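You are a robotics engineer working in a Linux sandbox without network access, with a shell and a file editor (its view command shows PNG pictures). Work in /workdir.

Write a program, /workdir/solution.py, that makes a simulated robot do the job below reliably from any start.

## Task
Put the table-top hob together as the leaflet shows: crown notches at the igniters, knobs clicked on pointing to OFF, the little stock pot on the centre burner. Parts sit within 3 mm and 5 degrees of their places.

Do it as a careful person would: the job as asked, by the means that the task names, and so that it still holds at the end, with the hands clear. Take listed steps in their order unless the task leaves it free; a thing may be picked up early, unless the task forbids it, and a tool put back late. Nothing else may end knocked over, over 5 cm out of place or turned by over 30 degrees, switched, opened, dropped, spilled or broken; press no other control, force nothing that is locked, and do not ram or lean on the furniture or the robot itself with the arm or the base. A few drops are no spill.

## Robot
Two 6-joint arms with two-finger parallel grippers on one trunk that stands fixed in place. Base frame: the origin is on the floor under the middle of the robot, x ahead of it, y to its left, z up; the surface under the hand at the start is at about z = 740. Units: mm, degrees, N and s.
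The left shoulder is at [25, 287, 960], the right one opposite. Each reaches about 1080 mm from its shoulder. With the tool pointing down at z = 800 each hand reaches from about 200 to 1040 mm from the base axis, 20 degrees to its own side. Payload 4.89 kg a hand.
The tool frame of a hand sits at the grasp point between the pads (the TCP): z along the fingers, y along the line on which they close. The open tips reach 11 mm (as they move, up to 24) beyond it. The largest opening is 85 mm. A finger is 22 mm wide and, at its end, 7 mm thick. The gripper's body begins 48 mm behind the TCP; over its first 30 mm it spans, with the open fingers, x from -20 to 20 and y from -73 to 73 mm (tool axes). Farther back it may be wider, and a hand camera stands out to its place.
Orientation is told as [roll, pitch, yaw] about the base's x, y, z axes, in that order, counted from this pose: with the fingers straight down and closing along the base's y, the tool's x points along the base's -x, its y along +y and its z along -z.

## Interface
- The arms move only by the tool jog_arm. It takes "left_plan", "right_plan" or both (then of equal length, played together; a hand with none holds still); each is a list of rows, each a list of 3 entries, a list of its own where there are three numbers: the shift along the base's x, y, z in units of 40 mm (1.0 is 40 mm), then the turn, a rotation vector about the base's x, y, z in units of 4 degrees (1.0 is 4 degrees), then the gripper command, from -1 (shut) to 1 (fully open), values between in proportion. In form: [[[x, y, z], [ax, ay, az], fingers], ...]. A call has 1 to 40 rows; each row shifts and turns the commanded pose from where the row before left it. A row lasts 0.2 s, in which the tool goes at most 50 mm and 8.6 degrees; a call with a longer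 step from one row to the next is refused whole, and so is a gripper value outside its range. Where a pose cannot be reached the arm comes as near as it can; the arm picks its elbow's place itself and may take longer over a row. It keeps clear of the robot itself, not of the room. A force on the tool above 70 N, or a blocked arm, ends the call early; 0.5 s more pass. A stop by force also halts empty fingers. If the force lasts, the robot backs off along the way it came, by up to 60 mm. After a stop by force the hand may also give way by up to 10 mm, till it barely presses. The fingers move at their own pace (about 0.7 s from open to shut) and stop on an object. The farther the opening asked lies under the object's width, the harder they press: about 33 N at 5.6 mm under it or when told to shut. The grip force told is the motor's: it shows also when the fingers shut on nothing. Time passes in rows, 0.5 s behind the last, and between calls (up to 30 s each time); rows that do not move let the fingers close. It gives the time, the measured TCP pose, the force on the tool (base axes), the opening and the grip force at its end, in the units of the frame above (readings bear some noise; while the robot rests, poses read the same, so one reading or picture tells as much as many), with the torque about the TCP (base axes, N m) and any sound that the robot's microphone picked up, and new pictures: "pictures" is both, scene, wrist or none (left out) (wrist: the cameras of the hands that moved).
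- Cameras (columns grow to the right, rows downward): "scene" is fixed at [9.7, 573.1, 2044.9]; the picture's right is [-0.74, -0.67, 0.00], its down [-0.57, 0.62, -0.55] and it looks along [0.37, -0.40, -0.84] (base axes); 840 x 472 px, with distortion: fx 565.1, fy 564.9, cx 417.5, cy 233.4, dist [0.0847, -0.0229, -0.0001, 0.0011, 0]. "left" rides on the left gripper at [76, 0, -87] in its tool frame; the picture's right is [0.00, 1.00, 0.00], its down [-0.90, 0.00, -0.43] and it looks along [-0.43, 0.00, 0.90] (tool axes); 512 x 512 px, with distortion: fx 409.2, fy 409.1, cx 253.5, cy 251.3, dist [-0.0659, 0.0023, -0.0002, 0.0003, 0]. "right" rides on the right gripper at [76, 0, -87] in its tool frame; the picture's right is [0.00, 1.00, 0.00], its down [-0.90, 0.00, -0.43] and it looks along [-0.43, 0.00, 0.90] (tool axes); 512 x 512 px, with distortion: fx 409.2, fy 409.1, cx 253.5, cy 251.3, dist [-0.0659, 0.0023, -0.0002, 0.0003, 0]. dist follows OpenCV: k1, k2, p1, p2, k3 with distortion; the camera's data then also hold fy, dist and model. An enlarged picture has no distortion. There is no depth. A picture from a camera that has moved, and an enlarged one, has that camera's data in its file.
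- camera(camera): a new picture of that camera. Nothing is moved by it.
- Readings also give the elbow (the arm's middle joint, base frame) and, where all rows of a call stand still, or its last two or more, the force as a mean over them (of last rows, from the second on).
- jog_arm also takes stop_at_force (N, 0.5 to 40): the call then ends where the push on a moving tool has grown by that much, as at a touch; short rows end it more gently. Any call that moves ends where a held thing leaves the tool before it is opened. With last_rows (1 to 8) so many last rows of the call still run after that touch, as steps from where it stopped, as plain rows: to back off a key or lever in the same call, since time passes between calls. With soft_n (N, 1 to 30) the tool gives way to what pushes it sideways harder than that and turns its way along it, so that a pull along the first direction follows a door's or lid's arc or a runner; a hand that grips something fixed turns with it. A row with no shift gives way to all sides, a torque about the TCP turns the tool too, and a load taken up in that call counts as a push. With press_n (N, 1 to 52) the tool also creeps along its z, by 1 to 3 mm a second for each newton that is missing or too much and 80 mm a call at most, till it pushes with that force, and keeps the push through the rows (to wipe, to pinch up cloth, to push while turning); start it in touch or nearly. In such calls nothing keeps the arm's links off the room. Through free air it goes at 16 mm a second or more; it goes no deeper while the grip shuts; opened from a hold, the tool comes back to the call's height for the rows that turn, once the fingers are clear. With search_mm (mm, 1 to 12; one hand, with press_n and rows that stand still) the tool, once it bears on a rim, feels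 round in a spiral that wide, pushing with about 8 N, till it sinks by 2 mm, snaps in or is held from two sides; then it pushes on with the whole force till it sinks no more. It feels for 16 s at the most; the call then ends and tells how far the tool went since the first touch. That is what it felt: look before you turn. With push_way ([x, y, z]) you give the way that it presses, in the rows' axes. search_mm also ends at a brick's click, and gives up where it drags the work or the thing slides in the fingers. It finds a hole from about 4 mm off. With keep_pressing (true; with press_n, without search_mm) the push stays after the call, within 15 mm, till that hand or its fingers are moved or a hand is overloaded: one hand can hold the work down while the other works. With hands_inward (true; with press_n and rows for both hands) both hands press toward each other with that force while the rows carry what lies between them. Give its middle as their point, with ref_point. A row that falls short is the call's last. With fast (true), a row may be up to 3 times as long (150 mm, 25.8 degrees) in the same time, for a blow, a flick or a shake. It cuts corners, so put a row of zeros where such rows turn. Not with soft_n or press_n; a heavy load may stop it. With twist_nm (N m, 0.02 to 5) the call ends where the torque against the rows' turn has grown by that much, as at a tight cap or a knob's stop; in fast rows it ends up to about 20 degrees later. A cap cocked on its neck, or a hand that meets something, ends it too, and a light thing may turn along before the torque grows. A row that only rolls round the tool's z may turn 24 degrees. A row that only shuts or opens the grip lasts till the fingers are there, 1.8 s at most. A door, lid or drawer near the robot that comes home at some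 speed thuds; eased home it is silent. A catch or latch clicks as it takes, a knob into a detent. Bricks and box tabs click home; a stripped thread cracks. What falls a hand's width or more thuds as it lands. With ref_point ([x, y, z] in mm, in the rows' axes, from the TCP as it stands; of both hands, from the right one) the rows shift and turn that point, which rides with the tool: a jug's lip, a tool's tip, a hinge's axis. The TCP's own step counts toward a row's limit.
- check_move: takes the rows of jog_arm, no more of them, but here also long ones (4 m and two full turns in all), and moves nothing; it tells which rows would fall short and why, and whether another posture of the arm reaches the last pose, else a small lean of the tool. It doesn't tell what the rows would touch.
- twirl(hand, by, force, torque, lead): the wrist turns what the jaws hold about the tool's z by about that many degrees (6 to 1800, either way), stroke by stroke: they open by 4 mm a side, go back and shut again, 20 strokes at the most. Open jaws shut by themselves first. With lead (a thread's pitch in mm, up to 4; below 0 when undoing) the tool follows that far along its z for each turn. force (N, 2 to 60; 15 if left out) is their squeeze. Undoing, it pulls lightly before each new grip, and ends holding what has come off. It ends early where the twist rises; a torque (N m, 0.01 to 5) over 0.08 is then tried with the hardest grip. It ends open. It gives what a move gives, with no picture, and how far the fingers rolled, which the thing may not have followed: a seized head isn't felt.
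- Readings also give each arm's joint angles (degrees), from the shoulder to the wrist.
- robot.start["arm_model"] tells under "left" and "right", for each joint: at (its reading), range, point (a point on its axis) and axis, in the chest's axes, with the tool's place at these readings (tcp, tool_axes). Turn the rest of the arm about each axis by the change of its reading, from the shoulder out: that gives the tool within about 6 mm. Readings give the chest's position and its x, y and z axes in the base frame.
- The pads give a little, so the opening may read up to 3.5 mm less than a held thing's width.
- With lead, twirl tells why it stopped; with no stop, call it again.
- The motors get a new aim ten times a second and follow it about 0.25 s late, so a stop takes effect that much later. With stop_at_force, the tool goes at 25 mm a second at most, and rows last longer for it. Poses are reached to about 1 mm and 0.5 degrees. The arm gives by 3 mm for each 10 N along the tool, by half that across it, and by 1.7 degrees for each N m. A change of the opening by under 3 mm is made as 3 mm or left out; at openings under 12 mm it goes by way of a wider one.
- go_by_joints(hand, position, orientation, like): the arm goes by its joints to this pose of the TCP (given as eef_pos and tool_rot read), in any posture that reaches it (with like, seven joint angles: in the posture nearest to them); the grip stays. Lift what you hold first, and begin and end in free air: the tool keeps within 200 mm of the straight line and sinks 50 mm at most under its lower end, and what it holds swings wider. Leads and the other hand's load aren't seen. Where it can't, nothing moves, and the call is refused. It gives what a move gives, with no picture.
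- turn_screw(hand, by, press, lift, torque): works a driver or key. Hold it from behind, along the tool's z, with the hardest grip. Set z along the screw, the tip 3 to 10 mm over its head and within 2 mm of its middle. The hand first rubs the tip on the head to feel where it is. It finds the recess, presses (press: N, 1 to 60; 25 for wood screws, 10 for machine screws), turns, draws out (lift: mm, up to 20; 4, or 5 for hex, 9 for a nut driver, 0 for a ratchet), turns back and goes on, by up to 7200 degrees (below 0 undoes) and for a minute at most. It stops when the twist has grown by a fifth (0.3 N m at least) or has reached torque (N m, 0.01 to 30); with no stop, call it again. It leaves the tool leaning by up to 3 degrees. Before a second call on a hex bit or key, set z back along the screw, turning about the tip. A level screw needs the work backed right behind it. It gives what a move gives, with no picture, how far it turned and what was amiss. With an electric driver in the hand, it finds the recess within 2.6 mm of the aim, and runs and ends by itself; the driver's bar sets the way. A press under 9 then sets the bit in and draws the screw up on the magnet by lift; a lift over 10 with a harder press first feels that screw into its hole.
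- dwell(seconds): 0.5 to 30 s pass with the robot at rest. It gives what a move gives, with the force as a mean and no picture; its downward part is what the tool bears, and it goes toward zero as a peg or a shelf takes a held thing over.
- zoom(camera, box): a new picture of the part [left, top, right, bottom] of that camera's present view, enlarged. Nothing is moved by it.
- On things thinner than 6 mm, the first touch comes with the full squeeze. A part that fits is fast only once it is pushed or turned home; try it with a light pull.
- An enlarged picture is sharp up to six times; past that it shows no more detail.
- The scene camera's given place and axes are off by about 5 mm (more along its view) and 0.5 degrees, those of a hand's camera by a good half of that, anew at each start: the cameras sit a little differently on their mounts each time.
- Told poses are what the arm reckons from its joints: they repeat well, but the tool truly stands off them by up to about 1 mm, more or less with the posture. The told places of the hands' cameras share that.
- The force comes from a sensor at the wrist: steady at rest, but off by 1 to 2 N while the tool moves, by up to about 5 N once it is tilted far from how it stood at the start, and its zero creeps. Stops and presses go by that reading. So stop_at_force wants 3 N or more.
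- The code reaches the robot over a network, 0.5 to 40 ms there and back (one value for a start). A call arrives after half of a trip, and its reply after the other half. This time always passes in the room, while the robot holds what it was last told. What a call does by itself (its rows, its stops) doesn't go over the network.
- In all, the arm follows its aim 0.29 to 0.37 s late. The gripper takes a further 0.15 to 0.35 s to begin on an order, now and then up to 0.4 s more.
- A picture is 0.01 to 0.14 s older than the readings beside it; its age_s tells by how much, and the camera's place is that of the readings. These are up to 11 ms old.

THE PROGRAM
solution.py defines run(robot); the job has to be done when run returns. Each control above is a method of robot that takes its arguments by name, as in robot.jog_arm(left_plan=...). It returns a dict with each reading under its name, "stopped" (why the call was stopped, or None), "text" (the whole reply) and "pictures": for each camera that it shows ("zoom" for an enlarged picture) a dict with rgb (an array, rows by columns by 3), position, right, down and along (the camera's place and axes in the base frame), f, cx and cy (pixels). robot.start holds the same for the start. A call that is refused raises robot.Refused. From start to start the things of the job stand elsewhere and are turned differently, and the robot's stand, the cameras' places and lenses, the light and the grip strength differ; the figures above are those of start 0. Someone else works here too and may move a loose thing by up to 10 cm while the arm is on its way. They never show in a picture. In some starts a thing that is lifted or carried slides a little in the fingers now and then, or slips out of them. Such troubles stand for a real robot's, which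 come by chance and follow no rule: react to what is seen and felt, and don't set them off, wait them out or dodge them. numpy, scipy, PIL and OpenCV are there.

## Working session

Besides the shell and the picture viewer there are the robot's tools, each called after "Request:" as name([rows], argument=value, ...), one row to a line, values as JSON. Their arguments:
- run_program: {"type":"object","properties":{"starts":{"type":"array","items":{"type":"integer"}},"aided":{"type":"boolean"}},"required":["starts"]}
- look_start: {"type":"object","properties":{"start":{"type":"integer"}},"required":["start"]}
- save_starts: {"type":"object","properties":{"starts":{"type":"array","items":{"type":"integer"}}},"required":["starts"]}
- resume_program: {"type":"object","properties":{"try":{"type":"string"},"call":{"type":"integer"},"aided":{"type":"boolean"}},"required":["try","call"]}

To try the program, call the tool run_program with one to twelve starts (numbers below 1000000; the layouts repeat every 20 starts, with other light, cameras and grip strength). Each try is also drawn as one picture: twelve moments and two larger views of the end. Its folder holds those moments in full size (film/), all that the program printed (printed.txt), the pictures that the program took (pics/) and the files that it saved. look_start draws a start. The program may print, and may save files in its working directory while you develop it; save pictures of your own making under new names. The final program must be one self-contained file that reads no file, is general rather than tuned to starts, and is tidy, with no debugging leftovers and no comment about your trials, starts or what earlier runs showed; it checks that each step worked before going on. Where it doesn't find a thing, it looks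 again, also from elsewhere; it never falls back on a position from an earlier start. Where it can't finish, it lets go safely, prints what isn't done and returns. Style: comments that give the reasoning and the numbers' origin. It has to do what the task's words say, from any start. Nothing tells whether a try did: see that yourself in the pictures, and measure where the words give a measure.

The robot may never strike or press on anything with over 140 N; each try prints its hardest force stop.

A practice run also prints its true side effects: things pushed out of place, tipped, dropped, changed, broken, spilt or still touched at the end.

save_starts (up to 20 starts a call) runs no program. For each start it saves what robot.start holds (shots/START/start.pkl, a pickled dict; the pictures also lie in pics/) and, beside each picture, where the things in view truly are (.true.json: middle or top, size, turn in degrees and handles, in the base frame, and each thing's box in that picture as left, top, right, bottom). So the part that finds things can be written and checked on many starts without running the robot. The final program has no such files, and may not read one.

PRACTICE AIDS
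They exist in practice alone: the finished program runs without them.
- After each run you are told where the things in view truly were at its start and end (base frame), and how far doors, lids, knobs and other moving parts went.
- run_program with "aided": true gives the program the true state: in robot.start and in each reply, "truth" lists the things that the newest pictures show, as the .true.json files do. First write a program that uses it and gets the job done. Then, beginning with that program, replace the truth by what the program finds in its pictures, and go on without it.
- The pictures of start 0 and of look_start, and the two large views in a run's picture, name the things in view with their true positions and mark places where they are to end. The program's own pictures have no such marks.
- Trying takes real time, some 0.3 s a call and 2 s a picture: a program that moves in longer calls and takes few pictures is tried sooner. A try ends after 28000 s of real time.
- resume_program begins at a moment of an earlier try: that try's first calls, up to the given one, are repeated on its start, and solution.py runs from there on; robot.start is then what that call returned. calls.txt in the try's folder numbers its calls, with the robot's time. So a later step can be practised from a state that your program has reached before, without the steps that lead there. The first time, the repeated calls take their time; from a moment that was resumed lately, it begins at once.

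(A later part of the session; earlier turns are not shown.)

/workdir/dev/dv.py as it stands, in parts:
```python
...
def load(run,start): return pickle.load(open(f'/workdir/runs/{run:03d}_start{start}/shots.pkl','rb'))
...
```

Request:
run_program(starts=[200,201,202,203,204,205,206,207,208,209,210,211])

```text
start 200: the program ran to its end; ended at 1740 s after 739 calls; force stops 0; side effects: none; picture: runs/041_start200/film.png
truly, at the start (base frame, mm): table-top hob middle [555.0, 20.0, 781.0], turned -90.0 degrees; small burner crown middle [668.0, -424.0, 758.0], turned 157.0 degrees; small burner cover middle [695.0, -313.0, 755.0], turned -90.0 degrees; medium burner crown middle [610.0, -313.0, 758.0], turned 140.0 degrees; medium burner cover middle [507.0, -533.0, 746.0], turned -50.0 degrees; big burner crown middle [479.0, 398.0, 758.0], turned 68.0 degrees; ring burner cover middle [615.0, 394.0, 755.0], turned -92.0 degrees; inner burner cover middle [865.0, 373.0, 746.0], turned -109.0 degrees; side grate middle [825.0, 217.0, 771.0], turned -90.0 degrees; ringed centre grate middle [825.0, -155.0, 771.0], turned -90.0 degrees; side grate middle [825.0, 42.0, 771.0], turned -90.0 degrees; knob bezel middle [523.0, -291.0, 753.0], turned -90.0 degrees; knob bezel middle [630.0, -535.0, 744.0], turned 173.0 degrees; knob bezel middle [398.0, -289.0, 750.0], turned -7.0 degrees; little stock pot middle [880.0, -408.0, 803.0], turned -93.0 degrees; brass control knob middle [465.0, -285.0, 764.0], turned -13.0 degrees
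truly, at the end (base frame, mm): table-top hob middle [555.0, 20.0, 781.0], turned -90.0 degrees; small burner crown middle [588.0, 187.0, 816.0], turned -90.0 degrees; small burner cover middle [588.0, 188.0, 826.0], turned -95.0 degrees; medium burner crown middle [588.0, -147.0, 816.0], turned -91.0 degrees; medium burner cover middle [588.0, -147.0, 826.0], turned -54.0 degrees; big burner crown middle [588.0, 20.0, 816.0], turned -90.0 degrees; ring burner cover middle [587.0, 20.0, 826.0], turned -92.0 degrees; inner burner cover middle [587.0, 19.0, 831.0], turned -143.0 degrees; side grate middle [588.0, 188.0, 825.0], turned -90.0 degrees; ringed centre grate middle [589.0, 21.0, 825.0], turned -90.0 degrees; side grate middle [589.0, -147.0, 825.0], turned -90.0 degrees; knob bezel middle [443.0, 20.0, 807.0], turned -75.0 degrees; knob bezel middle [444.0, 187.0, 807.0], turned -172.0 degrees; little stock pot middle [588.0, 21.0, 911.0], turned -92.0 degrees; brass control knob middle [443.0, 20.0, 827.0], turned -89.0 degrees; brass control knob middle [443.0, 187.0, 827.0], turned -90.0 degrees
right grate: stopped in row 5 (right hand): the force on the tool changed by as much as was asked; the commanded pose now lies on the row's line, as far along as the tool got
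right knob: it sits off its place
right knob: the fingers met something
The hob is put together.

start 201: the program ran to its end; ended at 1298 s after 607 calls; force stops 0; side effects: none; picture: runs/041_start201/film.png
truly, at the start (base frame, mm): table-top hob middle [555.0, 70.0, 781.0], turned -90.0 degrees; small burner crown middle [612.0, -409.0, 758.0], turned -173.0 degrees; small burner cover middle [695.0, -263.0, 755.0], turned -90.0 degrees; medium burner crown middle [610.0, -263.0, 758.0], turned 140.0 degrees; medium burner cover middle [734.0, -488.0, 746.0], turned -15.0 degrees; big burner crown middle [445.0, 447.0, 758.0], turned -176.0 degrees; ring burner cover middle [613.0, 440.0, 755.0], turned -90.0 degrees; inner burner crown middle [707.0, 485.0, 758.0], turned -90.0 degrees; inner burner cover middle [785.0, 589.0, 746.0], turned -94.0 degrees; side grate middle [825.0, 267.0, 771.0], turned -90.0 degrees; ringed centre grate middle [825.0, -105.0, 771.0], turned -90.0 degrees; side grate middle [825.0, 92.0, 771.0], turned -90.0 degrees; knob bezel middle [523.0, -241.0, 753.0], turned -90.0 degrees; knob bezel middle [523.0, -310.0, 753.0], turned -90.0 degrees; knob bezel middle [411.0, -380.0, 753.0], turned 84.0 degrees; little stock pot middle [878.0, -361.0, 803.0], turned -98.0 degrees
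truly, at the end (base frame, mm): table-top hob middle [555.0, 70.0, 781.0], turned -90.0 degrees; small burner crown middle [588.0, 237.0, 816.0], turned -90.0 degrees; small burner cover middle [589.0, 236.0, 826.0], turned -90.0 degrees; medium burner crown middle [588.0, -97.0, 816.0], turned -90.0 degrees; medium burner cover middle [588.0, -97.0, 826.0], turned 0.0 degrees; big burner crown middle [588.0, 70.0, 816.0], turned -90.0 degrees; ring burner cover middle [589.0, 70.0, 826.0], turned -89.0 degrees; inner burner crown middle [589.0, 70.0, 821.0], turned -104.0 degrees; side grate middle [588.0, 237.0, 825.0], turned -90.0 degrees; ringed centre grate middle [589.0, 70.0, 825.0], turned -90.0 degrees; side grate middle [588.0, -98.0, 825.0], turned -90.0 degrees; knob bezel middle [443.0, -97.0, 807.0], turned -105.0 degrees; knob bezel middle [443.0, 70.0, 807.0], turned -90.0 degrees; knob bezel middle [443.0, 237.0, 807.0], turned 98.0 degrees; little stock pot middle [589.0, 70.0, 911.0], turned -90.0 degrees; brass control knob middle [443.0, -97.0, 827.0], turned -90.0 degrees
middle knob: the grip isn't of the right width
The hob is put together.

start 202: the program ran to its end; ended at 1165 s after 565 calls; force stops 0; side effects: none; picture: runs/041_start202/film.png
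truly, at the start (base frame, mm): table-top hob middle [605.0, 20.0, 781.0], turned -90.0 degrees; small burner crown middle [645.0, -413.0, 758.0], turned -103.0 degrees; small burner cover middle [745.0, -313.0, 755.0], turned -90.0 degrees; medium burner crown middle [660.0, -313.0, 758.0], turned 140.0 degrees; medium burner cover middle [745.0, -407.0, 755.0], turned -90.0 degrees; big burner crown middle [502.0, 364.0, 758.0], turned 38.0 degrees; ring burner cover middle [663.0, 390.0, 755.0], turned -90.0 degrees; inner burner crown middle [757.0, 435.0, 758.0], turned -90.0 degrees; inner burner cover middle [757.0, 350.0, 755.0], turned -90.0 degrees; side grate middle [875.0, 217.0, 771.0], turned -90.0 degrees; ringed centre grate middle [875.0, -155.0, 771.0], turned -90.0 degrees; side grate middle [875.0, 42.0, 771.0], turned -90.0 degrees; knob bezel middle [710.0, -530.0, 744.0], turned -89.0 degrees; knob bezel middle [646.0, -514.0, 744.0], turned 177.0 degrees; knob bezel middle [570.0, -543.0, 744.0], turned 27.0 degrees; little stock pot middle [906.0, -397.0, 803.0], turned -100.0 degrees
truly, at the end (base frame, mm): table-top hob middle [605.0, 20.0, 781.0], turned -90.0 degrees; big burner crown middle [638.0, 20.0, 816.0], turned -90.0 degrees; ring burner cover middle [639.0, 20.0, 826.0], turned -90.0 degrees; inner burner crown middle [638.0, 20.0, 821.0], turned -105.0 degrees; side grate middle [638.0, 186.0, 825.0], turned -90.0 degrees; ringed centre grate middle [639.0, 19.0, 825.0], turned -90.0 degrees; side grate middle [638.0, -148.0, 825.0], turned 90.0 degrees; knob bezel middle [493.0, 188.0, 807.0], turned -75.0 degrees; knob bezel middle [493.0, 20.0, 807.0], turned -166.0 degrees; little stock pot middle [639.0, 22.0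, 911.0], turned -91.0 degrees; brass control knob middle [493.0, 187.0, 827.0], turned -90.0 degrees; brass control knob middle [493.0, 20.0, 827.0], turned -90.0 degrees
The hob is put together.

start 203: the program ran to its end; ended at 1268 s after 613 calls; force stops 0; side effects: none; picture: runs/041_start203/film.png
truly, at the start (base frame, mm): table-top hob middle [655.0, 120.0, 781.0], turned -90.0 degrees; small burner crown middle [710.0, -307.0, 758.0], turned -20.0 degrees; small burner cover middle [795.0, -213.0, 755.0], turned -90.0 degrees; medium burner crown middle [710.0, -213.0, 758.0], turned 140.0 degrees; medium burner cover middle [786.0, -420.0, 746.0], turned 177.0 degrees; big burner crown middle [528.0, 492.0, 758.0], turned -104.0 degrees; ring burner cover middle [713.0, 490.0, 755.0], turned -90.0 degrees; inner burner crown middle [807.0, 535.0, 758.0], turned -90.0 degrees; inner burner cover middle [909.0, 528.0, 746.0], turned 133.0 degrees; side grate middle [925.0, 317.0, 771.0], turned -90.0 degrees; ringed centre grate middle [925.0, -55.0, 771.0], turned -90.0 degrees; side grate middle [925.0, 142.0, 771.0], turned -90.0 degrees; knob bezel middle [552.0, -342.0, 753.0], turned -84.0 degrees; knob bezel middle [807.0, -282.0, 753.0], turned -107.0 degrees; knob bezel middle [587.0, -438.0, 744.0], turned -94.0 degrees; little stock pot middle [958.0, -308.0, 803.0], turned -76.0 degrees
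truly, at the end (base frame, mm): table-top hob middle [655.0, 120.0, 781.0], turned -90.0 degrees; medium burner crown middle [688.0, -47.0, 816.0], turned -90.0 degrees; medium burner cover middle [688.0, -47.0, 826.0], turned 176.0 degrees; ring burner cover middle [688.0, 120.0, 826.0], turned -104.0 degrees; inner burner cover middle [688.0, 120.0, 831.0], turned 133.0 degrees; side grate middle [689.0, 286.0, 825.0], turned -90.0 degrees; ringed centre grate middle [689.0, 120.0, 825.0], turned -90.0 degrees; side grate middle [689.0, -46.0, 825.0], turned 90.0 degrees; knob bezel middle [543.0, -47.0, 807.0], turned -70.0 degrees; knob bezel middle [543.0, 120.0, 807.0], turned -92.0 degrees; knob bezel middle [543.0, 287.0, 807.0], turned -78.0 degrees; little stock pot middle [688.0, 120.0, 911.0], turned -90.0 degrees; brass control knob middle [543.0, 120.0, 827.0], turned -90.0 degrees; brass control knob middle [543.0, 287.0, 827.0], turned -90.0 degrees; brass control knob middle [543.0, -47.0, 827.0], turned -89.0 degrees
medium crown: it isn't where it was
The hob is put together.

start 204: the program ran to its end; ended at 1181 s after 577 calls; force stops 0; side effects: none; picture: runs/041_start204/film.png
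truly, at the start (base frame, mm): table-top hob middle [605.0, 170.0, 781.0], turned -90.0 degrees; small burner crown middle [719.0, -348.0, 749.0], turned 109.0 degrees; small burner cover middle [748.0, -176.0, 755.0], turned 11.0 degrees; medium burner crown middle [660.0, -163.0, 758.0], turned 140.0 degrees; medium burner cover middle [745.0, -257.0, 755.0], turned -90.0 degrees; big burner crown middle [480.0, 546.0, 758.0], turned -164.0 degrees; ring burner cover middle [663.0, 540.0, 755.0], turned -90.0 degrees; inner burner crown middle [757.0, 585.0, 758.0], turned -90.0 degrees; inner burner cover middle [562.0, 680.0, 746.0], turned -24.0 degrees; side grate middle [875.0, 367.0, 771.0], turned -90.0 degrees; ringed centre grate middle [875.0, -5.0, 771.0], turned -90.0 degrees; side grate middle [875.0, 192.0, 771.0], turned -90.0 degrees; knob bezel middle [573.0, -141.0, 753.0], turned -90.0 degrees; knob bezel middle [654.0, -261.0, 753.0], turned 76.0 degrees; knob bezel middle [631.0, -341.0, 744.0], turned 157.0 degrees; little stock pot middle [915.0, -240.0, 803.0], turned -89.0 degrees
truly, at the end (base frame, mm): table-top hob middle [605.0, 170.0, 781.0], turned -90.0 degrees; medium burner crown middle [638.0, 3.0, 816.0], turned -90.0 degrees; medium burner cover middle [638.0, 3.0, 826.0], turned -90.0 degrees; big burner crown middle [638.0, 169.0, 816.0], turned -89.0 degrees; ring burner cover middle [639.0, 170.0, 826.0], turned -121.0 degrees; inner burner crown middle [638.0, 170.0, 821.0], turned -105.0 degrees; side grate middle [639.0, 3.0, 825.0], turned -90.0 degrees; ringed centre grate middle [639.0, 169.0, 825.0], turned -90.0 degrees; side grate middle [638.0, 337.0, 825.0], turned -90.0 degrees; knob bezel middle [493.0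, 170.0, 807.0], turned -105.0 degrees; knob bezel middle [493.0, 3.0, 807.0], turned 91.0 degrees; knob bezel middle [493.0, 337.0, 807.0], turned 142.0 degrees; little stock pot middle [638.0, 170.0, 911.0], turned -90.0 degrees; brass control knob middle [493.0, 170.0, 827.0], turned -91.0 degrees; brass control knob middle [493.0, 3.0, 827.0], turned -90.0 degrees; brass control knob middle [493.0, 337.0, 827.0], turned -90.0 degrees
The hob is put together.

start 205: the program ran to its end; ended at 1192 s after 575 calls; force stops 0; side effects: none; picture: runs/041_start205/film.png
truly, at the start (base frame, mm): table-top hob middle [555.0, 70.0, 781.0], turned -90.0 degrees; small burner crown middle [610.0, -357.0, 758.0], turned -20.0 degrees; small burner cover middle [657.0, -458.0, 746.0], turned -2.0 degrees; medium burner crown middle [610.0, -263.0, 758.0], turned 140.0 degrees; medium burner cover middle [558.0, -491.0, 746.0], turned 20.0 degrees; big burner crown middle [470.0, 464.0, 758.0], turned 166.0 degrees; ring burner cover middle [613.0, 440.0, 755.0], turned -90.0 degrees; inner burner crown middle [707.0, 485.0, 758.0], turned -90.0 degrees; inner burner cover middle [707.0, 400.0, 755.0], turned -90.0 degrees; side grate middle [825.0, 267.0, 771.0], turned -90.0 degrees; ringed centre grate middle [825.0, -105.0, 771.0], turned -90.0 degrees; side grate middle [825.0, 92.0, 771.0], turned -90.0 degrees; knob bezel middle [523.0, -241.0, 753.0], turned -90.0 degrees; knob bezel middle [523.0, -310.0, 753.0], turned -90.0 degrees; knob bezel middle [523.0, -379.0, 753.0], turned -90.0 degrees; little stock pot middle [842.0, -349.0, 803.0], turned -93.0 degrees
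truly, at the end (base frame, mm): table-top hob middle [555.0, 70.0, 781.0], turned -90.0 degrees; small burner crown middle [588.0, 237.0, 816.0], turned -89.0 degrees; small burner cover middle [588.0, 237.0, 826.0], turned 28.0 degrees; medium burner crown middle [588.0, -97.0, 816.0], turned -90.0 degrees; medium burner cover middle [588.0, -97.0, 826.0], turned 21.0 degrees; big burner crown middle [589.0, 70.0, 816.0], turned -90.0 degrees; ring burner cover middle [589.0, 70.0, 826.0], turned -90.0 degrees; inner burner crown middle [588.0, 70.0, 821.0], turned -120.0 degrees; inner burner cover middle [588.0, 70.0, 831.0], turned -90.0 degrees; side grate middle [589.0, 237.0, 825.0], turned -90.0 degrees; ringed centre grate middle [589.0, 70.0, 825.0], turned -90.0 degrees; side grate middle [588.0, -98.0, 825.0], turned -90.0 degrees; knob bezel middle [443.0, 238.0, 807.0], turned -45.0 degrees; knob bezel middle [443.0, 70.0, 807.0], turned -90.0 degrees; knob bezel middle [443.0, -97.0, 807.0], turned -30.0 degrees; little stock pot middle [588.0, 70.0, 911.0], turned -91.0 degrees
The hob is put together.

start 206: the program ran to its end; ended at 1729 s after 763 calls; force stops 0; side effects: none; picture: runs/041_start206/film.png
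truly, at the start (base frame, mm): table-top hob middle [705.0, 120.0, 781.0], turned -90.0 degrees; small burner crown middle [760.0, -307.0, 758.0], turned -20.0 degrees; small burner cover middle [845.0, -213.0, 755.0], turned -90.0 degrees; medium burner crown middle [760.0, -213.0, 758.0], turned 140.0 degrees; medium burner cover middle [845.0, -307.0, 755.0], turned -90.0 degrees; big burner crown middle [627.0, 490.0, 758.0], turned 70.0 degrees; ring burner cover middle [763.0, 490.0, 755.0], turned -90.0 degrees; inner burner crown middle [857.0, 535.0, 758.0], turned -90.0 degrees; inner burner cover middle [857.0, 450.0, 755.0], turned -90.0 degrees; side grate middle [975.0, 317.0, 771.0], turned -90.0 degrees; ringed centre grate middle [975.0, -55.0, 771.0], turned -90.0 degrees; side grate middle [975.0, 142.0, 771.0], turned -90.0 degrees; knob bezel middle [657.0, -424.0, 744.0], turned -33.0 degrees; knob bezel middle [672.0, -208.0, 753.0], turned -15.0 degrees; knob bezel middle [673.0, -329.0, 753.0], turned -90.0 degrees; little stock pot middle [1005.0, -293.0, 803.0], turned -90.0 degrees
truly, at the end (base frame, mm): table-top hob middle [705.0, 120.0, 781.0], turned -90.0 degrees; small burner crown middle [738.0, 287.0, 816.0], turned -90.0 degrees; small burner cover middle [737.0, 287.0, 826.0], turned -75.0 degrees; big burner crown middle [738.0, 120.0, 816.0], turned -90.0 degrees; ring burner cover middle [738.0, 120.0, 826.0], turned -105.0 degrees; inner burner crown middle [739.0, 121.0, 821.0], turned -90.0 degrees; side grate middle [738.0, 287.0, 825.0], turned -90.0 degrees; ringed centre grate middle [739.0, 120.0, 825.0], turned -90.0 degrees; side grate middle [737.0, -46.0, 825.0], turned -90.0 degrees; knob bezel middle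 [593.0, 120.0, 807.0], turned -15.0 degrees; knob bezel middle [593.0, 288.0, 807.0], turned -60.0 degrees; little stock pot middle [738.0, 120.0, 911.0], turned -90.0 degrees; brass control knob middle [593.0, 287.0, 827.0], turned -90.0 degrees; brass control knob middle [593.0, 120.0, 827.0], turned -90.0 degrees
left grate: it sits off its place
left grate: it sits off its place
left bezel: stopped in row 29 (right hand): the held thing left the tool; the commanded pose is now the measured one
left knob: stopped in row 19 (right hand): the held thing left the tool; the commanded pose is now the measured one
middle knob: stopped in row 6 (left hand): the held thing left the tool; the commanded pose is now the measured one
middle knob: the grip isn't of the right width
The hob is put together.

start 207: the program ran to its end; ended at 1280 s after 620 calls; force stops 0; side effects: none; picture: runs/041_start207/film.png
truly, at the start (base frame, mm): table-top hob middle [605.0, -30.0, 781.0], turned -90.0 degrees; small burner crown middle [658.0, -480.0, 758.0], turned -43.0 degrees; small burner cover middle [745.0, -363.0, 755.0], turned -90.0 degrees; medium burner crown middle [660.0, -363.0, 758.0], turned 140.0 degrees; medium burner cover middle [751.0, -488.0, 755.0], turned -54.0 degrees; big burner crown middle [482.0, 360.0, 758.0], turned -165.0 degrees; ring burner cover middle [663.0, 340.0, 755.0], turned -90.0 degrees; inner burner crown middle [757.0, 385.0, 758.0], turned -90.0 degrees; inner burner cover middle [955.0, 334.0, 746.0], turned -135.0 degrees; side grate middle [875.0, 167.0, 771.0], turned -90.0 degrees; ringed centre grate middle [875.0, -205.0, 771.0], turned -90.0 degrees; side grate middle [875.0, -8.0, 771.0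], turned -90.0 degrees; knob bezel middle [573.0, -341.0, 753.0], turned -90.0 degrees; knob bezel middle [599.0, -582.0, 744.0], turned -10.0 degrees; knob bezel middle [512.0, -582.0, 744.0], turned -10.0 degrees; little stock pot middle [925.0, -453.0, 803.0], turned -90.0 degrees
truly, at the end (base frame, mm): table-top hob middle [605.0, -30.0, 781.0], turned -90.0 degrees; small burner crown middle [639.0, 137.0, 816.0], turned -90.0 degrees; small burner cover middle [639.0, 137.0, 826.0], turned -75.0 degrees; medium burner crown middle [638.0, -197.0, 816.0], turned -90.0 degrees; medium burner cover middle [639.0, -197.0, 826.0], turned -54.0 degrees; big burner crown middle [638.0, -30.0, 816.0], turned -90.0 degrees; ring burner cover middle [638.0, -30.0, 826.0], turned -105.0 degrees; inner burner crown middle [638.0, -29.0, 821.0], turned -90.0 degrees; side grate middle [637.0, 136.0, 825.0], turned -90.0 degrees; ringed centre grate middle [639.0, -30.0, 825.0], turned -90.0 degrees; side grate middle [637.0, -197.0, 825.0], turned -90.0 degrees; knob bezel middle [493.0, 137.0, 807.0], turned -11.0 degrees; little stock pot middle [638.0, -30.0, 911.0], turned -90.0 degrees; brass control knob middle [493.0, 137.0, 827.0], turned -90.0 degrees
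left grate: it doesn't sink into its seat
The hob is put together.

start 208: the program ran to its end; ended at 1366 s after 654 calls; force stops 0; side effects: none; picture: runs/041_start208/film.png
truly, at the start (base frame, mm): table-top hob middle [555.0, -30.0, 781.0], turned -90.0 degrees; small burner crown middle [610.0, -457.0, 758.0], turned -20.0 degrees; small burner cover middle [695.0, -363.0, 755.0], turned -90.0 degrees; medium burner crown middle [610.0, -363.0, 758.0], turned 140.0 degrees; medium burner cover middle [695.0, -457.0, 755.0], turned -90.0 degrees; big burner crown middle [441.0, 315.0, 758.0], turned -130.0 degrees; ring burner cover middle [613.0, 340.0, 755.0], turned -90.0 degrees; inner burner crown middle [707.0, 385.0, 758.0], turned -90.0 degrees; inner burner cover middle [707.0, 300.0, 755.0], turned -90.0 degrees; side grate middle [863.0, 251.0, 767.0], turned 170.0 degrees; ringed centre grate middle [825.0, -205.0, 771.0], turned -90.0 degrees; side grate middle [825.0, -8.0, 771.0], turned -90.0 degrees; knob bezel middle [455.0, -481.0, 753.0], turned -6.0 degrees; knob bezel middle [649.0, -569.0, 744.0], turned 180.0 degrees; knob bezel middle [469.0, -572.0, 744.0], turned -87.0 degrees; little stock pot middle [853.0, -441.0, 803.0], turned -98.0 degrees
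truly, at the end (base frame, mm): table-top hob middle [555.0, -30.0, 781.0], turned -90.0 degrees; small burner crown middle [589.0, 137.0, 816.0], turned -90.0 degrees; small burner cover middle [588.0, 137.0, 826.0], turned -96.0 degrees; medium burner crown middle [588.0, -197.0, 816.0], turned -90.0 degrees; medium burner cover middle [587.0, -197.0, 826.0], turned -79.0 degrees; big burner crown middle [589.0, -30.0, 816.0], turned -90.0 degrees; ring burner cover middle [589.0, -30.0, 826.0], turned -89.0 degrees; inner burner crown middle [588.0, -30.0, 821.0], turned -105.0 degrees; inner burner cover middle [588.0, -30.0, 831.0], turned -90.0 degrees; side grate middle [588.0, 137.0, 825.0], turned 90.0 degrees; ringed centre grate middle [589.0, -30.0, 825.0], turned -90.0 degrees; side grate middle [589.0, -197.0, 825.0], turned -90.0 degrees; knob bezel middle [443.0, -197.0, 807.0], turned 8.0 degrees; knob bezel middle [443.0, 137.0, 807.0], turned -165.0 degrees; knob bezel middle [443.0, -29.0, 807.0], turned -72.0 degrees; little stock pot middle [589.0, -30.0, 911.0], turned -90.0 degrees
The hob is put together.

start 209: the program ran to its end; ended at 1145 s after 572 calls; force stops 0; side effects: none; picture: runs/041_start209/film.png
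truly, at the start (base frame, mm): table-top hob middle [605.0, 20.0, 781.0], turned -90.0 degrees; small burner crown middle [734.0, -412.0, 758.0], turned 6.0 degrees; small burner cover middle [758.0, -301.0, 755.0], turned 103.0 degrees; medium burner crown middle [660.0, -313.0, 758.0], turned 140.0 degrees; medium burner cover middle [500.0, -543.0, 746.0], turned 171.0 degrees; big burner crown middle [527.0, 390.0, 758.0], turned 70.0 degrees; ring burner cover middle [663.0, 390.0, 755.0], turned -90.0 degrees; inner burner crown middle [757.0, 435.0, 758.0], turned -90.0 degrees; inner burner cover middle [757.0, 350.0, 755.0], turned -90.0 degrees; side grate middle [875.0, 217.0, 771.0], turned -90.0 degrees; ringed centre grate middle [875.0, -155.0, 771.0], turned -90.0 degrees; side grate middle [875.0, 42.0, 771.0], turned -90.0 degrees; knob bezel middle [573.0, -291.0, 753.0], turned -90.0 degrees; knob bezel middle [600.0, -504.0, 744.0], turned -93.0 degrees; knob bezel middle [693.0, -539.0, 744.0], turned -22.0 degrees; little stock pot middle [904.0, -387.0, 803.0], turned -91.0 degrees
truly, at the end (base frame, mm): table-top hob middle [605.0, 20.0, 781.0], turned -90.0 degrees; medium burner crown middle [639.0, -147.0, 816.0], turned -91.0 degrees; medium burner cover middle [639.0, -147.0, 826.0], turned -159.0 degrees; big burner crown middle [639.0, 20.0, 816.0], turned -90.0 degrees; ring burner cover middle [638.0, 21.0, 826.0], turned -89.0 degrees; inner burner crown middle [638.0, 20.0, 821.0], turned -105.0 degrees; inner burner cover middle [638.0, 20.0, 831.0], turned -108.0 degrees; side grate middle [638.0, 188.0, 825.0], turned -90.0 degrees; ringed centre grate middle [639.0, 19.0, 825.0], turned -90.0 degrees; side grate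 middle [637.0, -146.0, 825.0], turned 90.0 degrees; knob bezel middle [494.0, 20.0, 807.0], turned -77.0 degrees; knob bezel middle [492.0, 187.0, 807.0], turned -7.0 degrees; little stock pot middle [638.0, 20.0, 911.0], turned -90.0 degrees; brass control knob middle [493.0, 187.0, 827.0], turned -90.0 degrees; brass control knob middle [493.0, 20.0, 827.0], turned -90.0 degrees
The hob is put together.

start 210: the program ran to its end; ended at 1343 s after 645 calls; force stops 0; side effects: none; picture: runs/041_start210/film.png
truly, at the start (base frame, mm): table-top hob middle [555.0, 70.0, 781.0], turned -90.0 degrees; small burner crown middle [610.0, -357.0, 758.0], turned -20.0 degrees; small burner cover middle [698.0, -286.0, 755.0], turned 71.0 degrees; medium burner crown middle [610.0, -263.0, 758.0], turned 140.0 degrees; medium burner cover middle [596.0, -488.0, 746.0], turned -23.0 degrees; big burner crown middle [446.0, 432.0, 758.0], turned 10.0 degrees; ring burner cover middle [613.0, 440.0, 755.0], turned -90.0 degrees; inner burner crown middle [707.0, 485.0, 758.0], turned -90.0 degrees; inner burner cover middle [873.0, 453.0, 746.0], turned 127.0 degrees; side grate middle [825.0, 267.0, 771.0], turned -90.0 degrees; ringed centre grate middle [840.0, -107.0, 771.0], turned 0.0 degrees; side grate middle [825.0, 92.0, 771.0], turned -90.0 degrees; knob bezel middle [523.0, -241.0, 753.0], turned -90.0 degrees; knob bezel middle [486.0, -480.0, 744.0], turned 13.0 degrees; knob bezel middle [523.0, -379.0, 753.0], turned -90.0 degrees; little stock pot middle [856.0, -365.0, 803.0], turned -81.0 degrees
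truly, at the end (base frame, mm): table-top hob middle [555.0, 70.0, 781.0], turned -90.0 degrees; small burner crown middle [588.0, 237.0, 816.0], turned -90.0 degrees; small burner cover middle [588.0, 237.0, 826.0], turned 101.0 degrees; medium burner crown middle [588.0, -97.0, 816.0], turned -90.0 degrees; medium burner cover middle [588.0, -97.0, 826.0], turned -8.0 degrees; big burner crown middle [589.0, 71.0, 816.0], turned -90.0 degrees; ring burner cover middle [589.0, 71.0, 826.0], turned -91.0 degrees; inner burner crown middle [587.0, 69.0, 821.0], turned -89.0 degrees; inner burner cover middle [587.0, 69.0, 831.0], turned 112.0 degrees; side grate middle [588.0, -98.0, 825.0], turned -90.0 degrees; ringed centre grate middle [588.0, 70.0, 825.0], turned 90.0 degrees; side grate middle [589.0, 237.0, 825.0], turned -90.0 degrees; knob bezel middle [443.0, -98.0, 807.0], turned -75.0 degrees; knob bezel middle [443.0, 237.0, 807.0], turned 43.0 degrees; knob bezel middle [443.0, 70.0, 807.0], turned -60.0 degrees; little stock pot middle [589.0, 70.0, 911.0], turned -90.0 degrees
medium crown: the fingers met something
left grate: it doesn't sink into its seat
The hob is put together.

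start 211: the program ran to its end; ended at 1210 s after 588 calls; force stops 0; side effects: none; picture: runs/041_start211/film.png
truly, at the start (base frame, mm): table-top hob middle [655.0, 170.0, 781.0], turned -90.0 degrees; small burner crown middle [694.0, -259.0, 758.0], turned 72.0 degrees; small burner cover middle [810.0, -145.0, 755.0], turned 17.0 degrees; medium burner crown middle [710.0, -163.0, 758.0], turned 140.0 degrees; medium burner cover middle [795.0, -257.0, 755.0], turned -90.0 degrees; big burner crown middle [548.0, 529.0, 758.0], turned -133.0 degrees; ring burner cover middle [713.0, 540.0, 755.0], turned -90.0 degrees; inner burner crown middle [807.0, 585.0, 758.0], turned -90.0 degrees; inner burner cover middle [904.0, 549.0, 746.0], turned 135.0 degrees; side grate middle [925.0, 367.0, 771.0], turned -90.0 degrees; ringed centre grate middle [925.0, -5.0, 771.0], turned -90.0 degrees; side grate middle [925.0, 192.0, 771.0], turned -90.0 degrees; knob bezel middle [623.0, -141.0, 753.0], turned -90.0 degrees; knob bezel middle [585.0, -297.0, 753.0], turned 10.0 degrees; knob bezel middle [770.0, -371.0, 744.0], turned 137.0 degrees; little stock pot middle [954.0, -256.0, 803.0], turned -94.0 degrees
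truly, at the end (base frame, mm): table-top hob middle [655.0, 170.0, 781.0], turned -90.0 degrees; small burner crown middle [688.0, 337.0, 816.0], turned -90.0 degrees; small burner cover middle [688.0, 337.0, 826.0], turned 47.0 degrees; medium burner crown middle [688.0, 3.0, 816.0], turned -90.0 degrees; medium burner cover middle [688.0, 2.0, 826.0], turned -90.0 degrees; big burner crown middle [688.0, 169.0, 816.0], turned -90.0 degrees; ring burner cover middle [688.0, 169.0, 826.0], turned -119.0 degrees; inner burner crown middle [688.0, 170.0, 821.0], turned -90.0 degrees; inner burner cover middle [688.0, 169.0, 831.0], turned 135.0 degrees; side grate middle [688.0, 2.0, 825.0], turned -90.0 degrees; ringed centre grate middle [689.0, 169.0, 825.0], turned -90.0 degrees; side grate middle [688.0, 338.0, 825.0], turned -90.0 degrees; knob bezel middle [543.0, 337.0, 807.0], turned -45.0 degrees; knob bezel middle [543.0, 3.0, 807.0], turned 11.0 degrees; knob bezel middle [543.0, 170.0, 807.0], turned 137.0 degrees; little stock pot middle [689.0, 170.0, 911.0], turned -90.0 degrees
The hob is put together.
```

```bash
cd /workdir; ls runs/041_start202 runs/041_start202/film; ls runs/041_start202/pics | wc -l; ls runs/041_start202/pics | tail -8; tail -3 runs/041_start202/printed.txt | cut -c1-300; for f in $(ls runs/041_start202/pics/*.json | tail -1); do cat $f | head -c 600; done
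```

```text
runs/041_start202:
calls.txt
film
film.png
pics
printed.txt
solution.py

runs/041_start202/film:
00_0s.png
01_37s.png
02_69s.png
03_120s.png
04_201s.png
05_261s.png
06_373s.png
07_474s.png
08_663s.png
09_920s.png
10_1024s.png
11_1165s.png
464
603_zoom.json
603_zoom.png
605_zoom.json
605_zoom.png
614_zoom.json
614_zoom.png
616_zoom.json
616_zoom.png
The hob is put together.
{"position": [666.7, -136.3, 1255.1], "right": [-0.9848, -0.1739, 0.0051], "down": [-0.1557, 0.8946, 0.4189], "along": [-0.0774, 0.4117, -0.908], "f": 702.0, "cx": 261.3, "cy": 246.5, "age_s": 0.028}
```

```bash
cd /workdir; cat > dev/ends.py <<'E'
import sys,glob,json,numpy as np,cv2
HOB={0:(555,20),1:(555,70),2:(605,20),3:(655,120),4:(605,170),5:(555,70),6:(705,120),7:(605,-30),8:(555,-30),9:(605,20),10:(555,70),11:(655,170)}
HOB.update(eval(sys.argv[3]) if len(sys.argv)>3 else {})
rows=[]
for d in sorted(glob.glob(f'runs/{sys.argv[1]}_start*')):
    s=int(d.split('start')[1]); x,y=HOB[s%20]
    pics=sorted(glob.glob(d+'/pics/*_zoom.json'),key=lambda f:int(f.split('/')[-1].split('_')[0]))
    row=[]
    for p in [(x-112,y+167,827),(x-112,y,827),(x-112,y-167,827),(x+33,y,911)]:
        hit=[]
        for f in pics:
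            c=json.load(open(f)); v=np.subtract(p,c['position']); z=v@c['along']
            u=np.array([v@c['right'],v@c['down']])/z*c['f']+(c['cx'],c['cy'])
            if np.abs(u-256).max()*z/c['f']<12 and z>200: hit.append(f)
        im=cv2.imread(hit[-2].replace('.json','.png'))
        if p[2]==827: h=im.shape[0]; im=im[h//8:-h//8,h//8:-h//8]
        im=cv2.resize(im,(200,200),interpolation=cv2.INTER_AREA); cv2.putText(im,f"{s} #{hit[-2].split('/')[-1][:3]}",(3,14),0,0.45,(0,255,255),1); row.append(im)
    rows.append(np.hstack(row))
if len(rows)%2: rows.append(0*rows[0])
n=len(rows)//2
cv2.imwrite(sys.argv[2],np.hstack([np.vstack(rows[:n]),np.vstack(rows[n:])]))
E
python3 dev/ends.py 041 pics/ends041.png
```

```text
(no output)
```

View /workdir/pics/ends041.png

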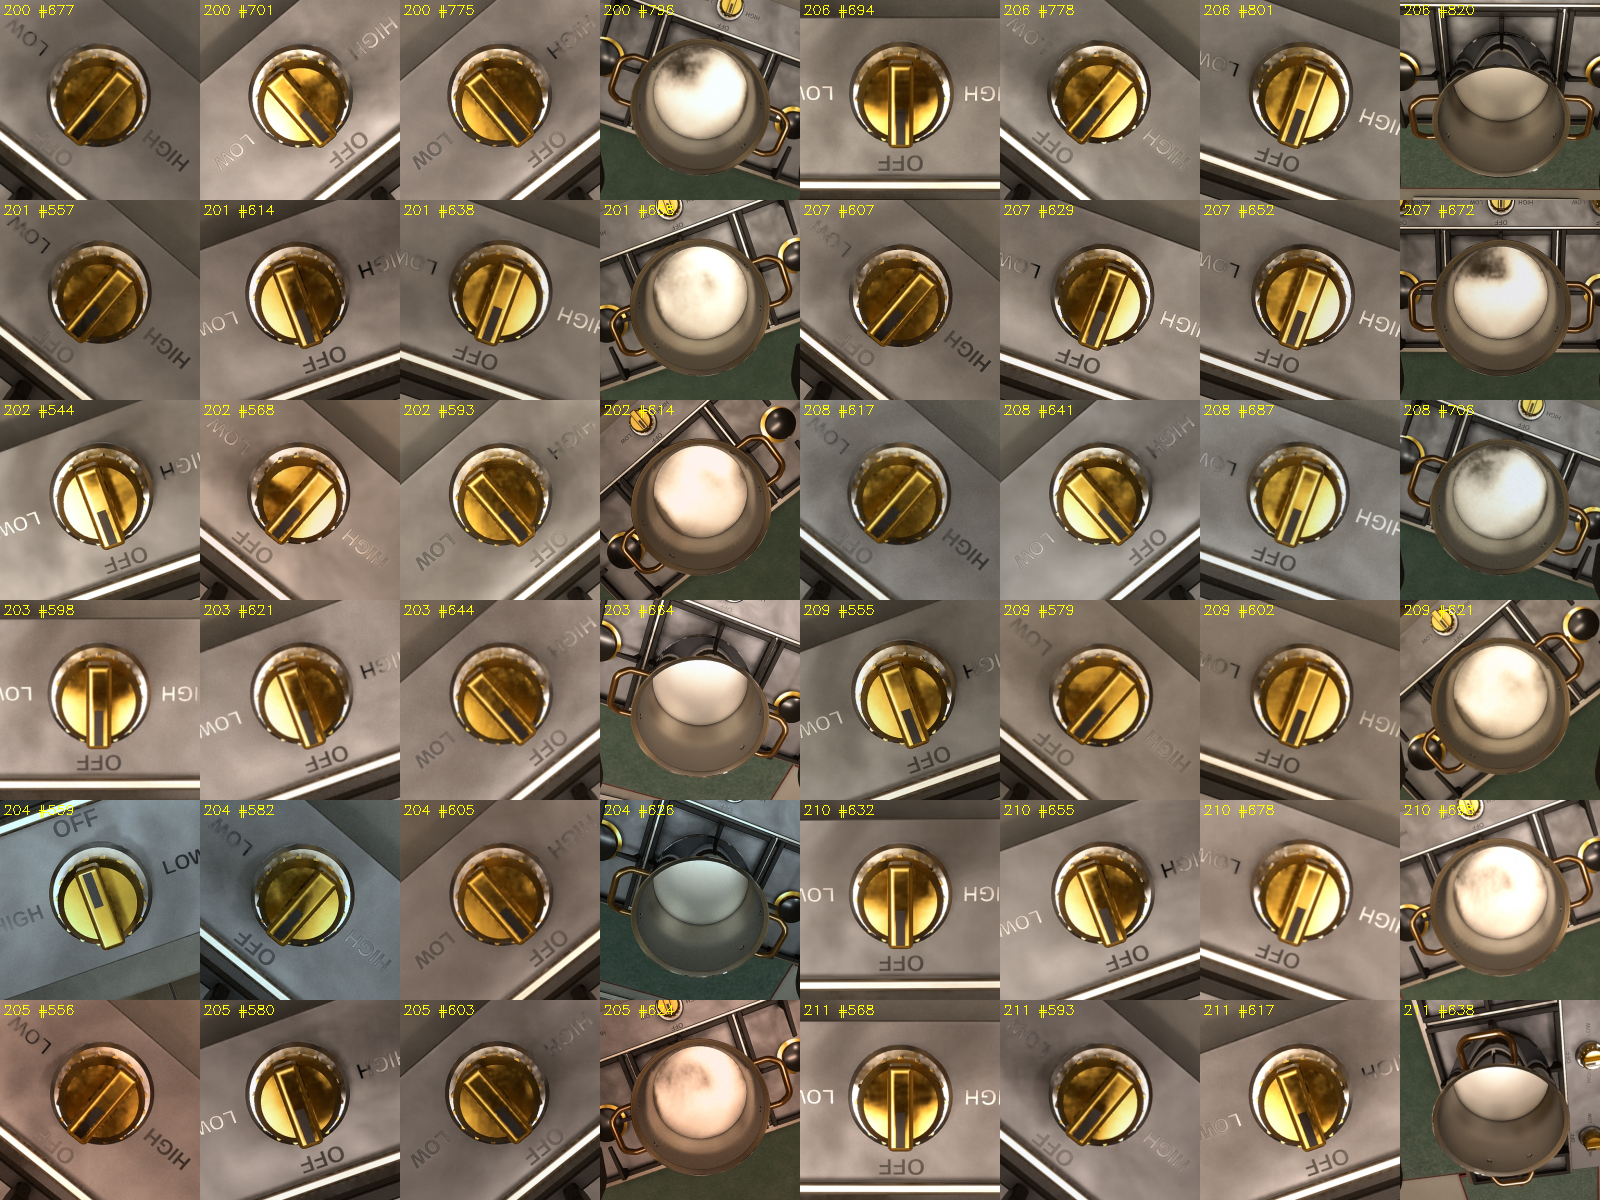

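```bash
cd /workdir; cat > dev/crowns.py <<'E'
import sys,glob,json,numpy as np,cv2
HOB={0:(555,20),1:(555,70),2:(605,20),3:(655,120),4:(605,170),5:(555,70),6:(705,120),7:(605,-30),8:(555,-30),9:(605,20),10:(555,70),11:(655,170)}
HOB.update(eval(sys.argv[3]) if len(sys.argv)>3 else {})
rows=[]
for d in sorted(glob.glob(f'runs/{sys.argv[1]}_start*')):
    s=int(d.split('start')[1]); x,y=HOB[s%20]
    pics=sorted(glob.glob(d+'/pics/*_zoom.json'),key=lambda f:int(f.split('/')[-1].split('_')[0]))
    row=[]
    for p in [(x+33,y+167,816),(x+33,y,816),(x+33,y-167,816)]:
        hit=[]
        for f in pics:
            c=json.load(open(f)); v=np.subtract(p,c['position']); z=v@c['along']
            u=np.array([v@c['right'],v@c['down']])/z*c['f']+(c['cx'],c['cy'])
            if np.abs(u-256).max()*z/c['f']<9 and 240<z<280 and 256*z/c['f']<90 and c['along'][2]<-0.93:
                im=cv2.imread(f.replace('.json','.png')).astype(float)[176:336,176:336]
                if ((im[...,0]<0.45*im[...,2])&(im[...,2]>70)).mean()>(0.4 if p[1]!=y else 0.2): hit.append(f)
        f=hit[-1] if hit else pics[0]
        im=cv2.resize(cv2.imread(f.replace('.json','.png')),(256,256),interpolation=cv2.INTER_AREA)[28:228]; cv2.putText(im,f"{s} #{f.split('/')[-1][:3]}",(3,14),0,0.45,(0,255,255),1); row.append(im)
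    rows.append(np.hstack(row))
if len(rows)%2: rows.append(0*rows[0])
n=len(rows)//2
cv2.imwrite(sys.argv[2],np.hstack([np.vstack(rows[:n]),np.vstack(rows[n:])]))
E
python3 dev/crowns.py 041 pics/crowns041.png; grep -H "RESULT pot" runs/03[0-9]_*/log.txt | sed 's/runs.//; s/.log.txt:\[[^]]*\] RESULT pot//' | cut -c1-110
```

```text
030_start100 [ 0.1   0.51 -0.57] y-179.4 t0.2 s0.69 None
030_start102 [-0.19  0.16  0.09] y-180.0 t0.2 s0.63 None
030_start103 [-0.15 -0.14  0.33] y-0.1 t0.1 s0.68 None
030_start106 [0.8  0.79 0.23] y-0.3 t0.2 s0.79 None
030_start108 [ 0.64 -0.35  0.12] y179.9 t0.1 s0.75 None
030_start109 [ 1.04  1.04 -0.14] y-2.0 t0.1 s0.72 None
030_start110 [ 0.15 -0.48  0.19] y0.2 t0.1 s0.70 None
030_start111 [ 0.4   0.31 -0.01] y-179.5 t0.1 s0.78 None
030_start112 [-0.45 -0.12  0.33] y-0.5 t0.3 s0.76 None
030_start113 [-0.11 -0.12 -0.35] y179.5 t0.1 s0.73 None
030_start114 [-0.19 -0.45 -0.32] y179.5 t0.1 s0.71 None
030_start115 [-0.48  0.31  0.34] y-179.9 t0.2 s0.67 None
031_start121 [0.06 1.43 0.29] y0.3 t0.3 s0.72 None
031_start124 [1.1  0.01 0.04] y-0.1 t0.1 s0.72 None
031_start126 [ 0.92 -0.42  0.19] y-180.0 t0.1 s0.73 None
031_start133 [ 1.13 -0.92 -0.3 ] y3.2 t0.1 s0.73 None
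031_start135 [-0.16 -0.09 -0.03] y179.5 t0.1 s0.69 None
031_start137 [ 0.14 -0.11  0.01] y-0.3 t0.1 s0.73 None
038_start148 [-0.36  0.5  -0.31] y-0.1 t0.3 s0.70 None
038_start149 [-0.99  0.95  0.5 ] y0.2 t0.5 s0.64 None
038_start150 [ 0.53 -0.64  0.78] y0.0 t0.2 s0.72 None
038_start151 [-0.04  0.48 -0.18] y-0.6 t0.3 s0.81 None
038_start152 [ 0.16 -0.41 -0.16] y-179.9 t0.3 s0.74 None
038_start153 [ 0.24 -0.23  0.03] y-0.1 t0.2 s0.69 None
038_start154 [0.52 1.28 0.31] y-179.7 t0.1 s0.75 None
038_start155 [0.43 1.16 0.11] y179.6 t0.1 s0.76 None
038_start156 [-0.12 -0.75  0.12] y-0.4 t0.1 s0.72 None
038_start157 [-0.18  0.16  0.07] y0.2 t0.2 s0.67 None
038_start158 [ 0.53  0.39 -0.29] y176.5 t0.2 s0.71 None
038_start159 [0.16 0.88 0.27] y179.6 t0.1 s0.71 None
039_start160 [-0.46  0.37 -0.54] y-180.0 t0.1 s0.71 None
039_start161 [0.61 0.51 0.1 ] y0.4 t0.1 s0.76 None
039_start163 [ 0.24  0.24 -0.05] y0.2 t0.2 s0.72 None
039_start165 [ 0.08  1.02 -0.3 ] y0.2 t0.1 s0.67 None
039_start166 [-0.11  0.39  0.25] y-179.6 t0.1 s0.78 None
039_start167 [ 0.49  0.62 -0.06] y0.2 t0.1 s0.69 None
039_start172 [0.51 0.98 0.01] y0.8 t0.1 s0.76 None
039_start173 [-0.61 -0.12 -0.05] y-0.6 t0.2 s0.66 None
039_start177 [-0.35  0.17  0.09] y0.1 t0.1 s0.72 None
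```

View /workdir/pics/crowns041.png

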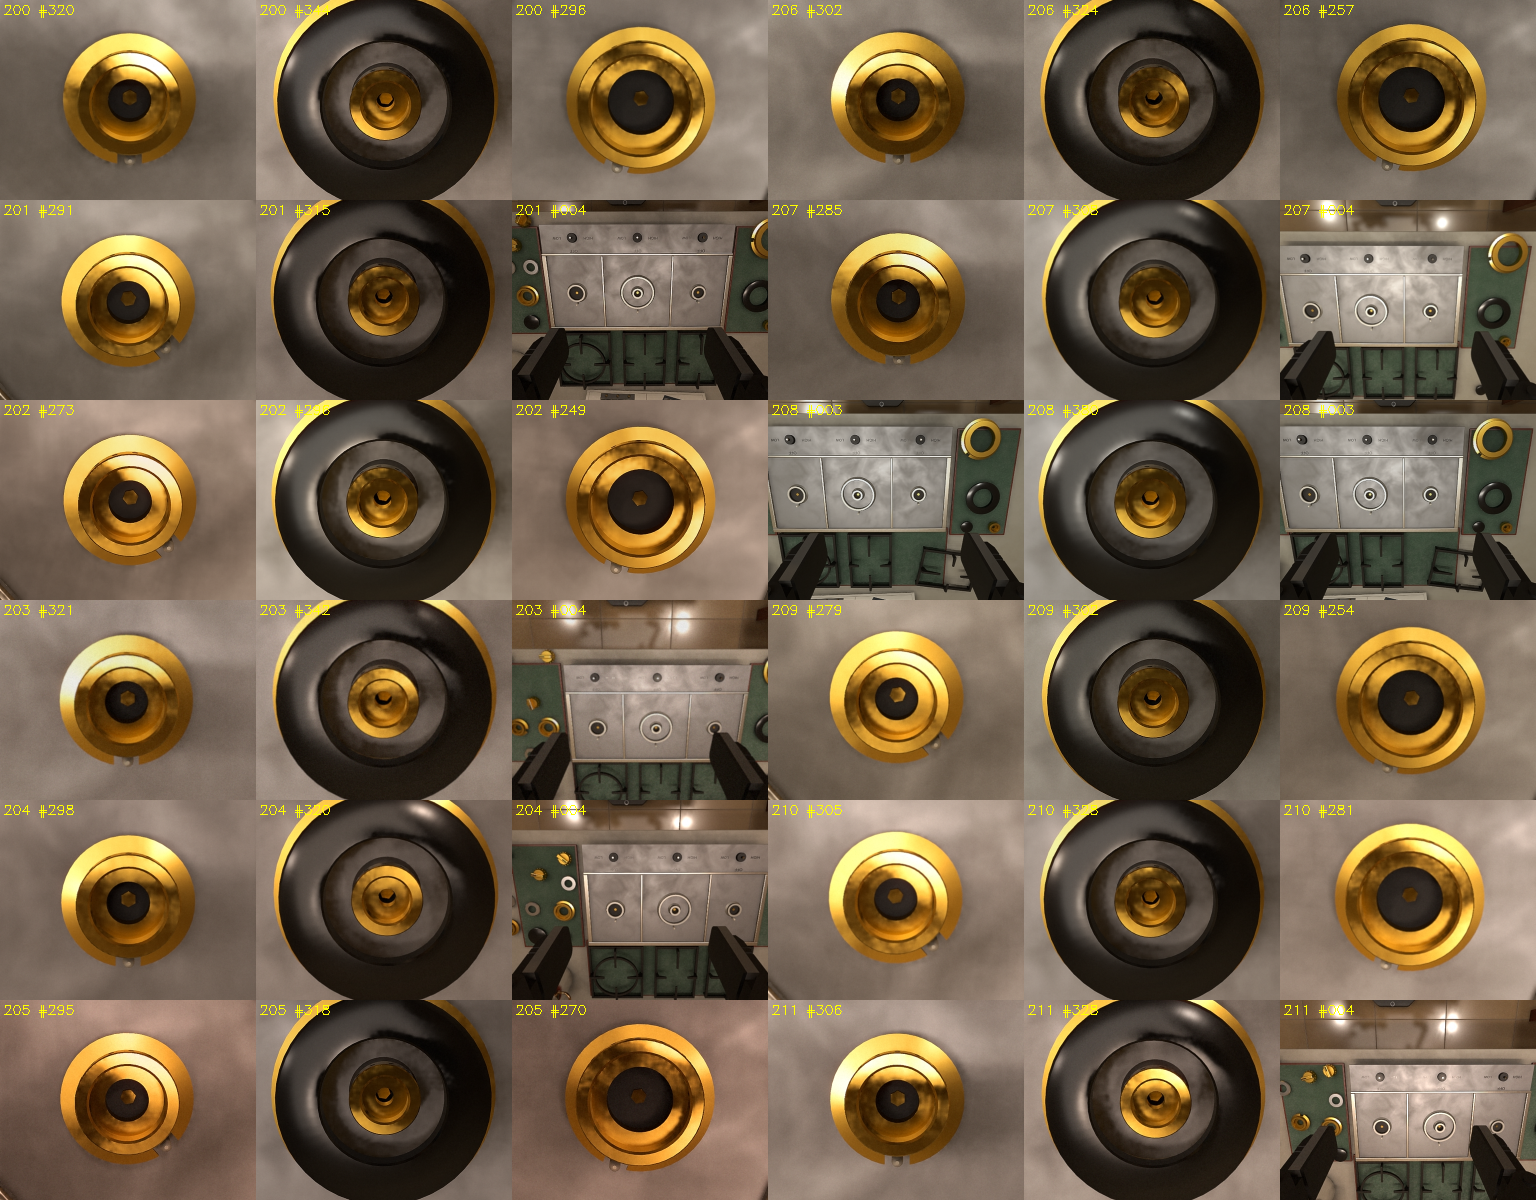

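```bash
cd /workdir; grep -h "PRINT" runs/03[018]_*/log.txt | sed 's/^\[[^]]*\] PRINT //; s/stopped in row [0-9]* ([a-z]* hand): //' | cut -c1-70 | sort | uniq -c | sort -rn | head -30; grep -c . runs/041_start200/calls.txt; grep -H "grate: it\|grate: stopped" runs/03[018]_*/log.txt | cut -c1-120
```

```text
     30 The hob is put together.
     19 right grate: there is no way to grip it
      7 middle knob: the grip isn't of the right width
      6 middle grate: it doesn't sink into its seat
      4 small cover: injected: the held thing left the tool
      4 ring cover: injected: the held thing left the tool
      4 right grate: injected: the held thing left the tool
      4 middle knob: injected: the held thing left the tool
      4 middle grate: injected: the held thing left the tool
      4 big crown: injected: the held thing left the tool
      3 right knob: the held thing left the tool; the commanded pose is now th
      3 middle knob: the held thing left the tool; the commanded pose is now t
      3 middle grate: its seat doesn't look right
      3 inner cover: injected: the held thing left the tool
      2 small crown: the held thing left the tool; the commanded pose is now t
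      2 small crown: injected: the held thing left the tool
      2 right knob: injected: the held thing left the tool
      2 left grate: injected: the held thing left the tool
      2 left bezel: the grip isn't of the right width
      2 inner crown: the held thing left the tool; the commanded pose is now t
      2 inner cover: the held thing left the tool; the commanded pose is now t
      2 Not done: right grate, left bezel, middle bezel, right bezel, left kno
      1 small cover: the held thing left the tool; the commanded pose is now t
      1 small cover: the grip isn't of the right width
      1 right knob: it isn't where it was
      1 right grate: it sits off its place
      1 right bezel: the held thing left the tool; the commanded pose is now t
      1 right bezel: injected: the held thing left the tool
      1 pot: the held thing left the tool; the commanded pose is now the measu
      1 pot: injected: the held thing left the tool
739
runs/031_start120/log.txt:[469 884s] PRINT left grate: it sits off its place
runs/031_start121/log.txt:[399 737s] PRINT right grate: it sits off its place
runs/031_start125/log.txt:[404 738s] PRINT middle grate: its seat doesn't look right
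runs/031_start125/log.txt:[452 842s] PRINT middle grate: it doesn't sink into its seat
runs/031_start125/log.txt:[481 915s] PRINT middle grate: its seat doesn't look right
runs/031_start125/log.txt:[530 1024s] PRINT middle grate: it doesn't sink into its seat
runs/031_start125/log.txt:[578 1129s] PRINT middle grate: it doesn't sink into its seat
runs/031_start125/log.txt:[625 1227s] PRINT middle grate: it doesn't sink into its seat
runs/031_start125/log.txt:[673 1340s] PRINT middle grate: it doesn't sink into its seat
runs/031_start125/log.txt:[721 1446s] PRINT middle grate: it doesn't sink into its seat
runs/031_start125/log.txt:[749 1516s] PRINT middle grate: its seat doesn't look right
runs/031_start137/log.txt:[390 734s] PRINT middle grate: stopped in row 6 (left hand): the held thing left the tool; the
runs/031_start137/log.txt:[434 846s] PRINT left grate: stopped in row 10 (left hand): the held thing left the tool; the 
```

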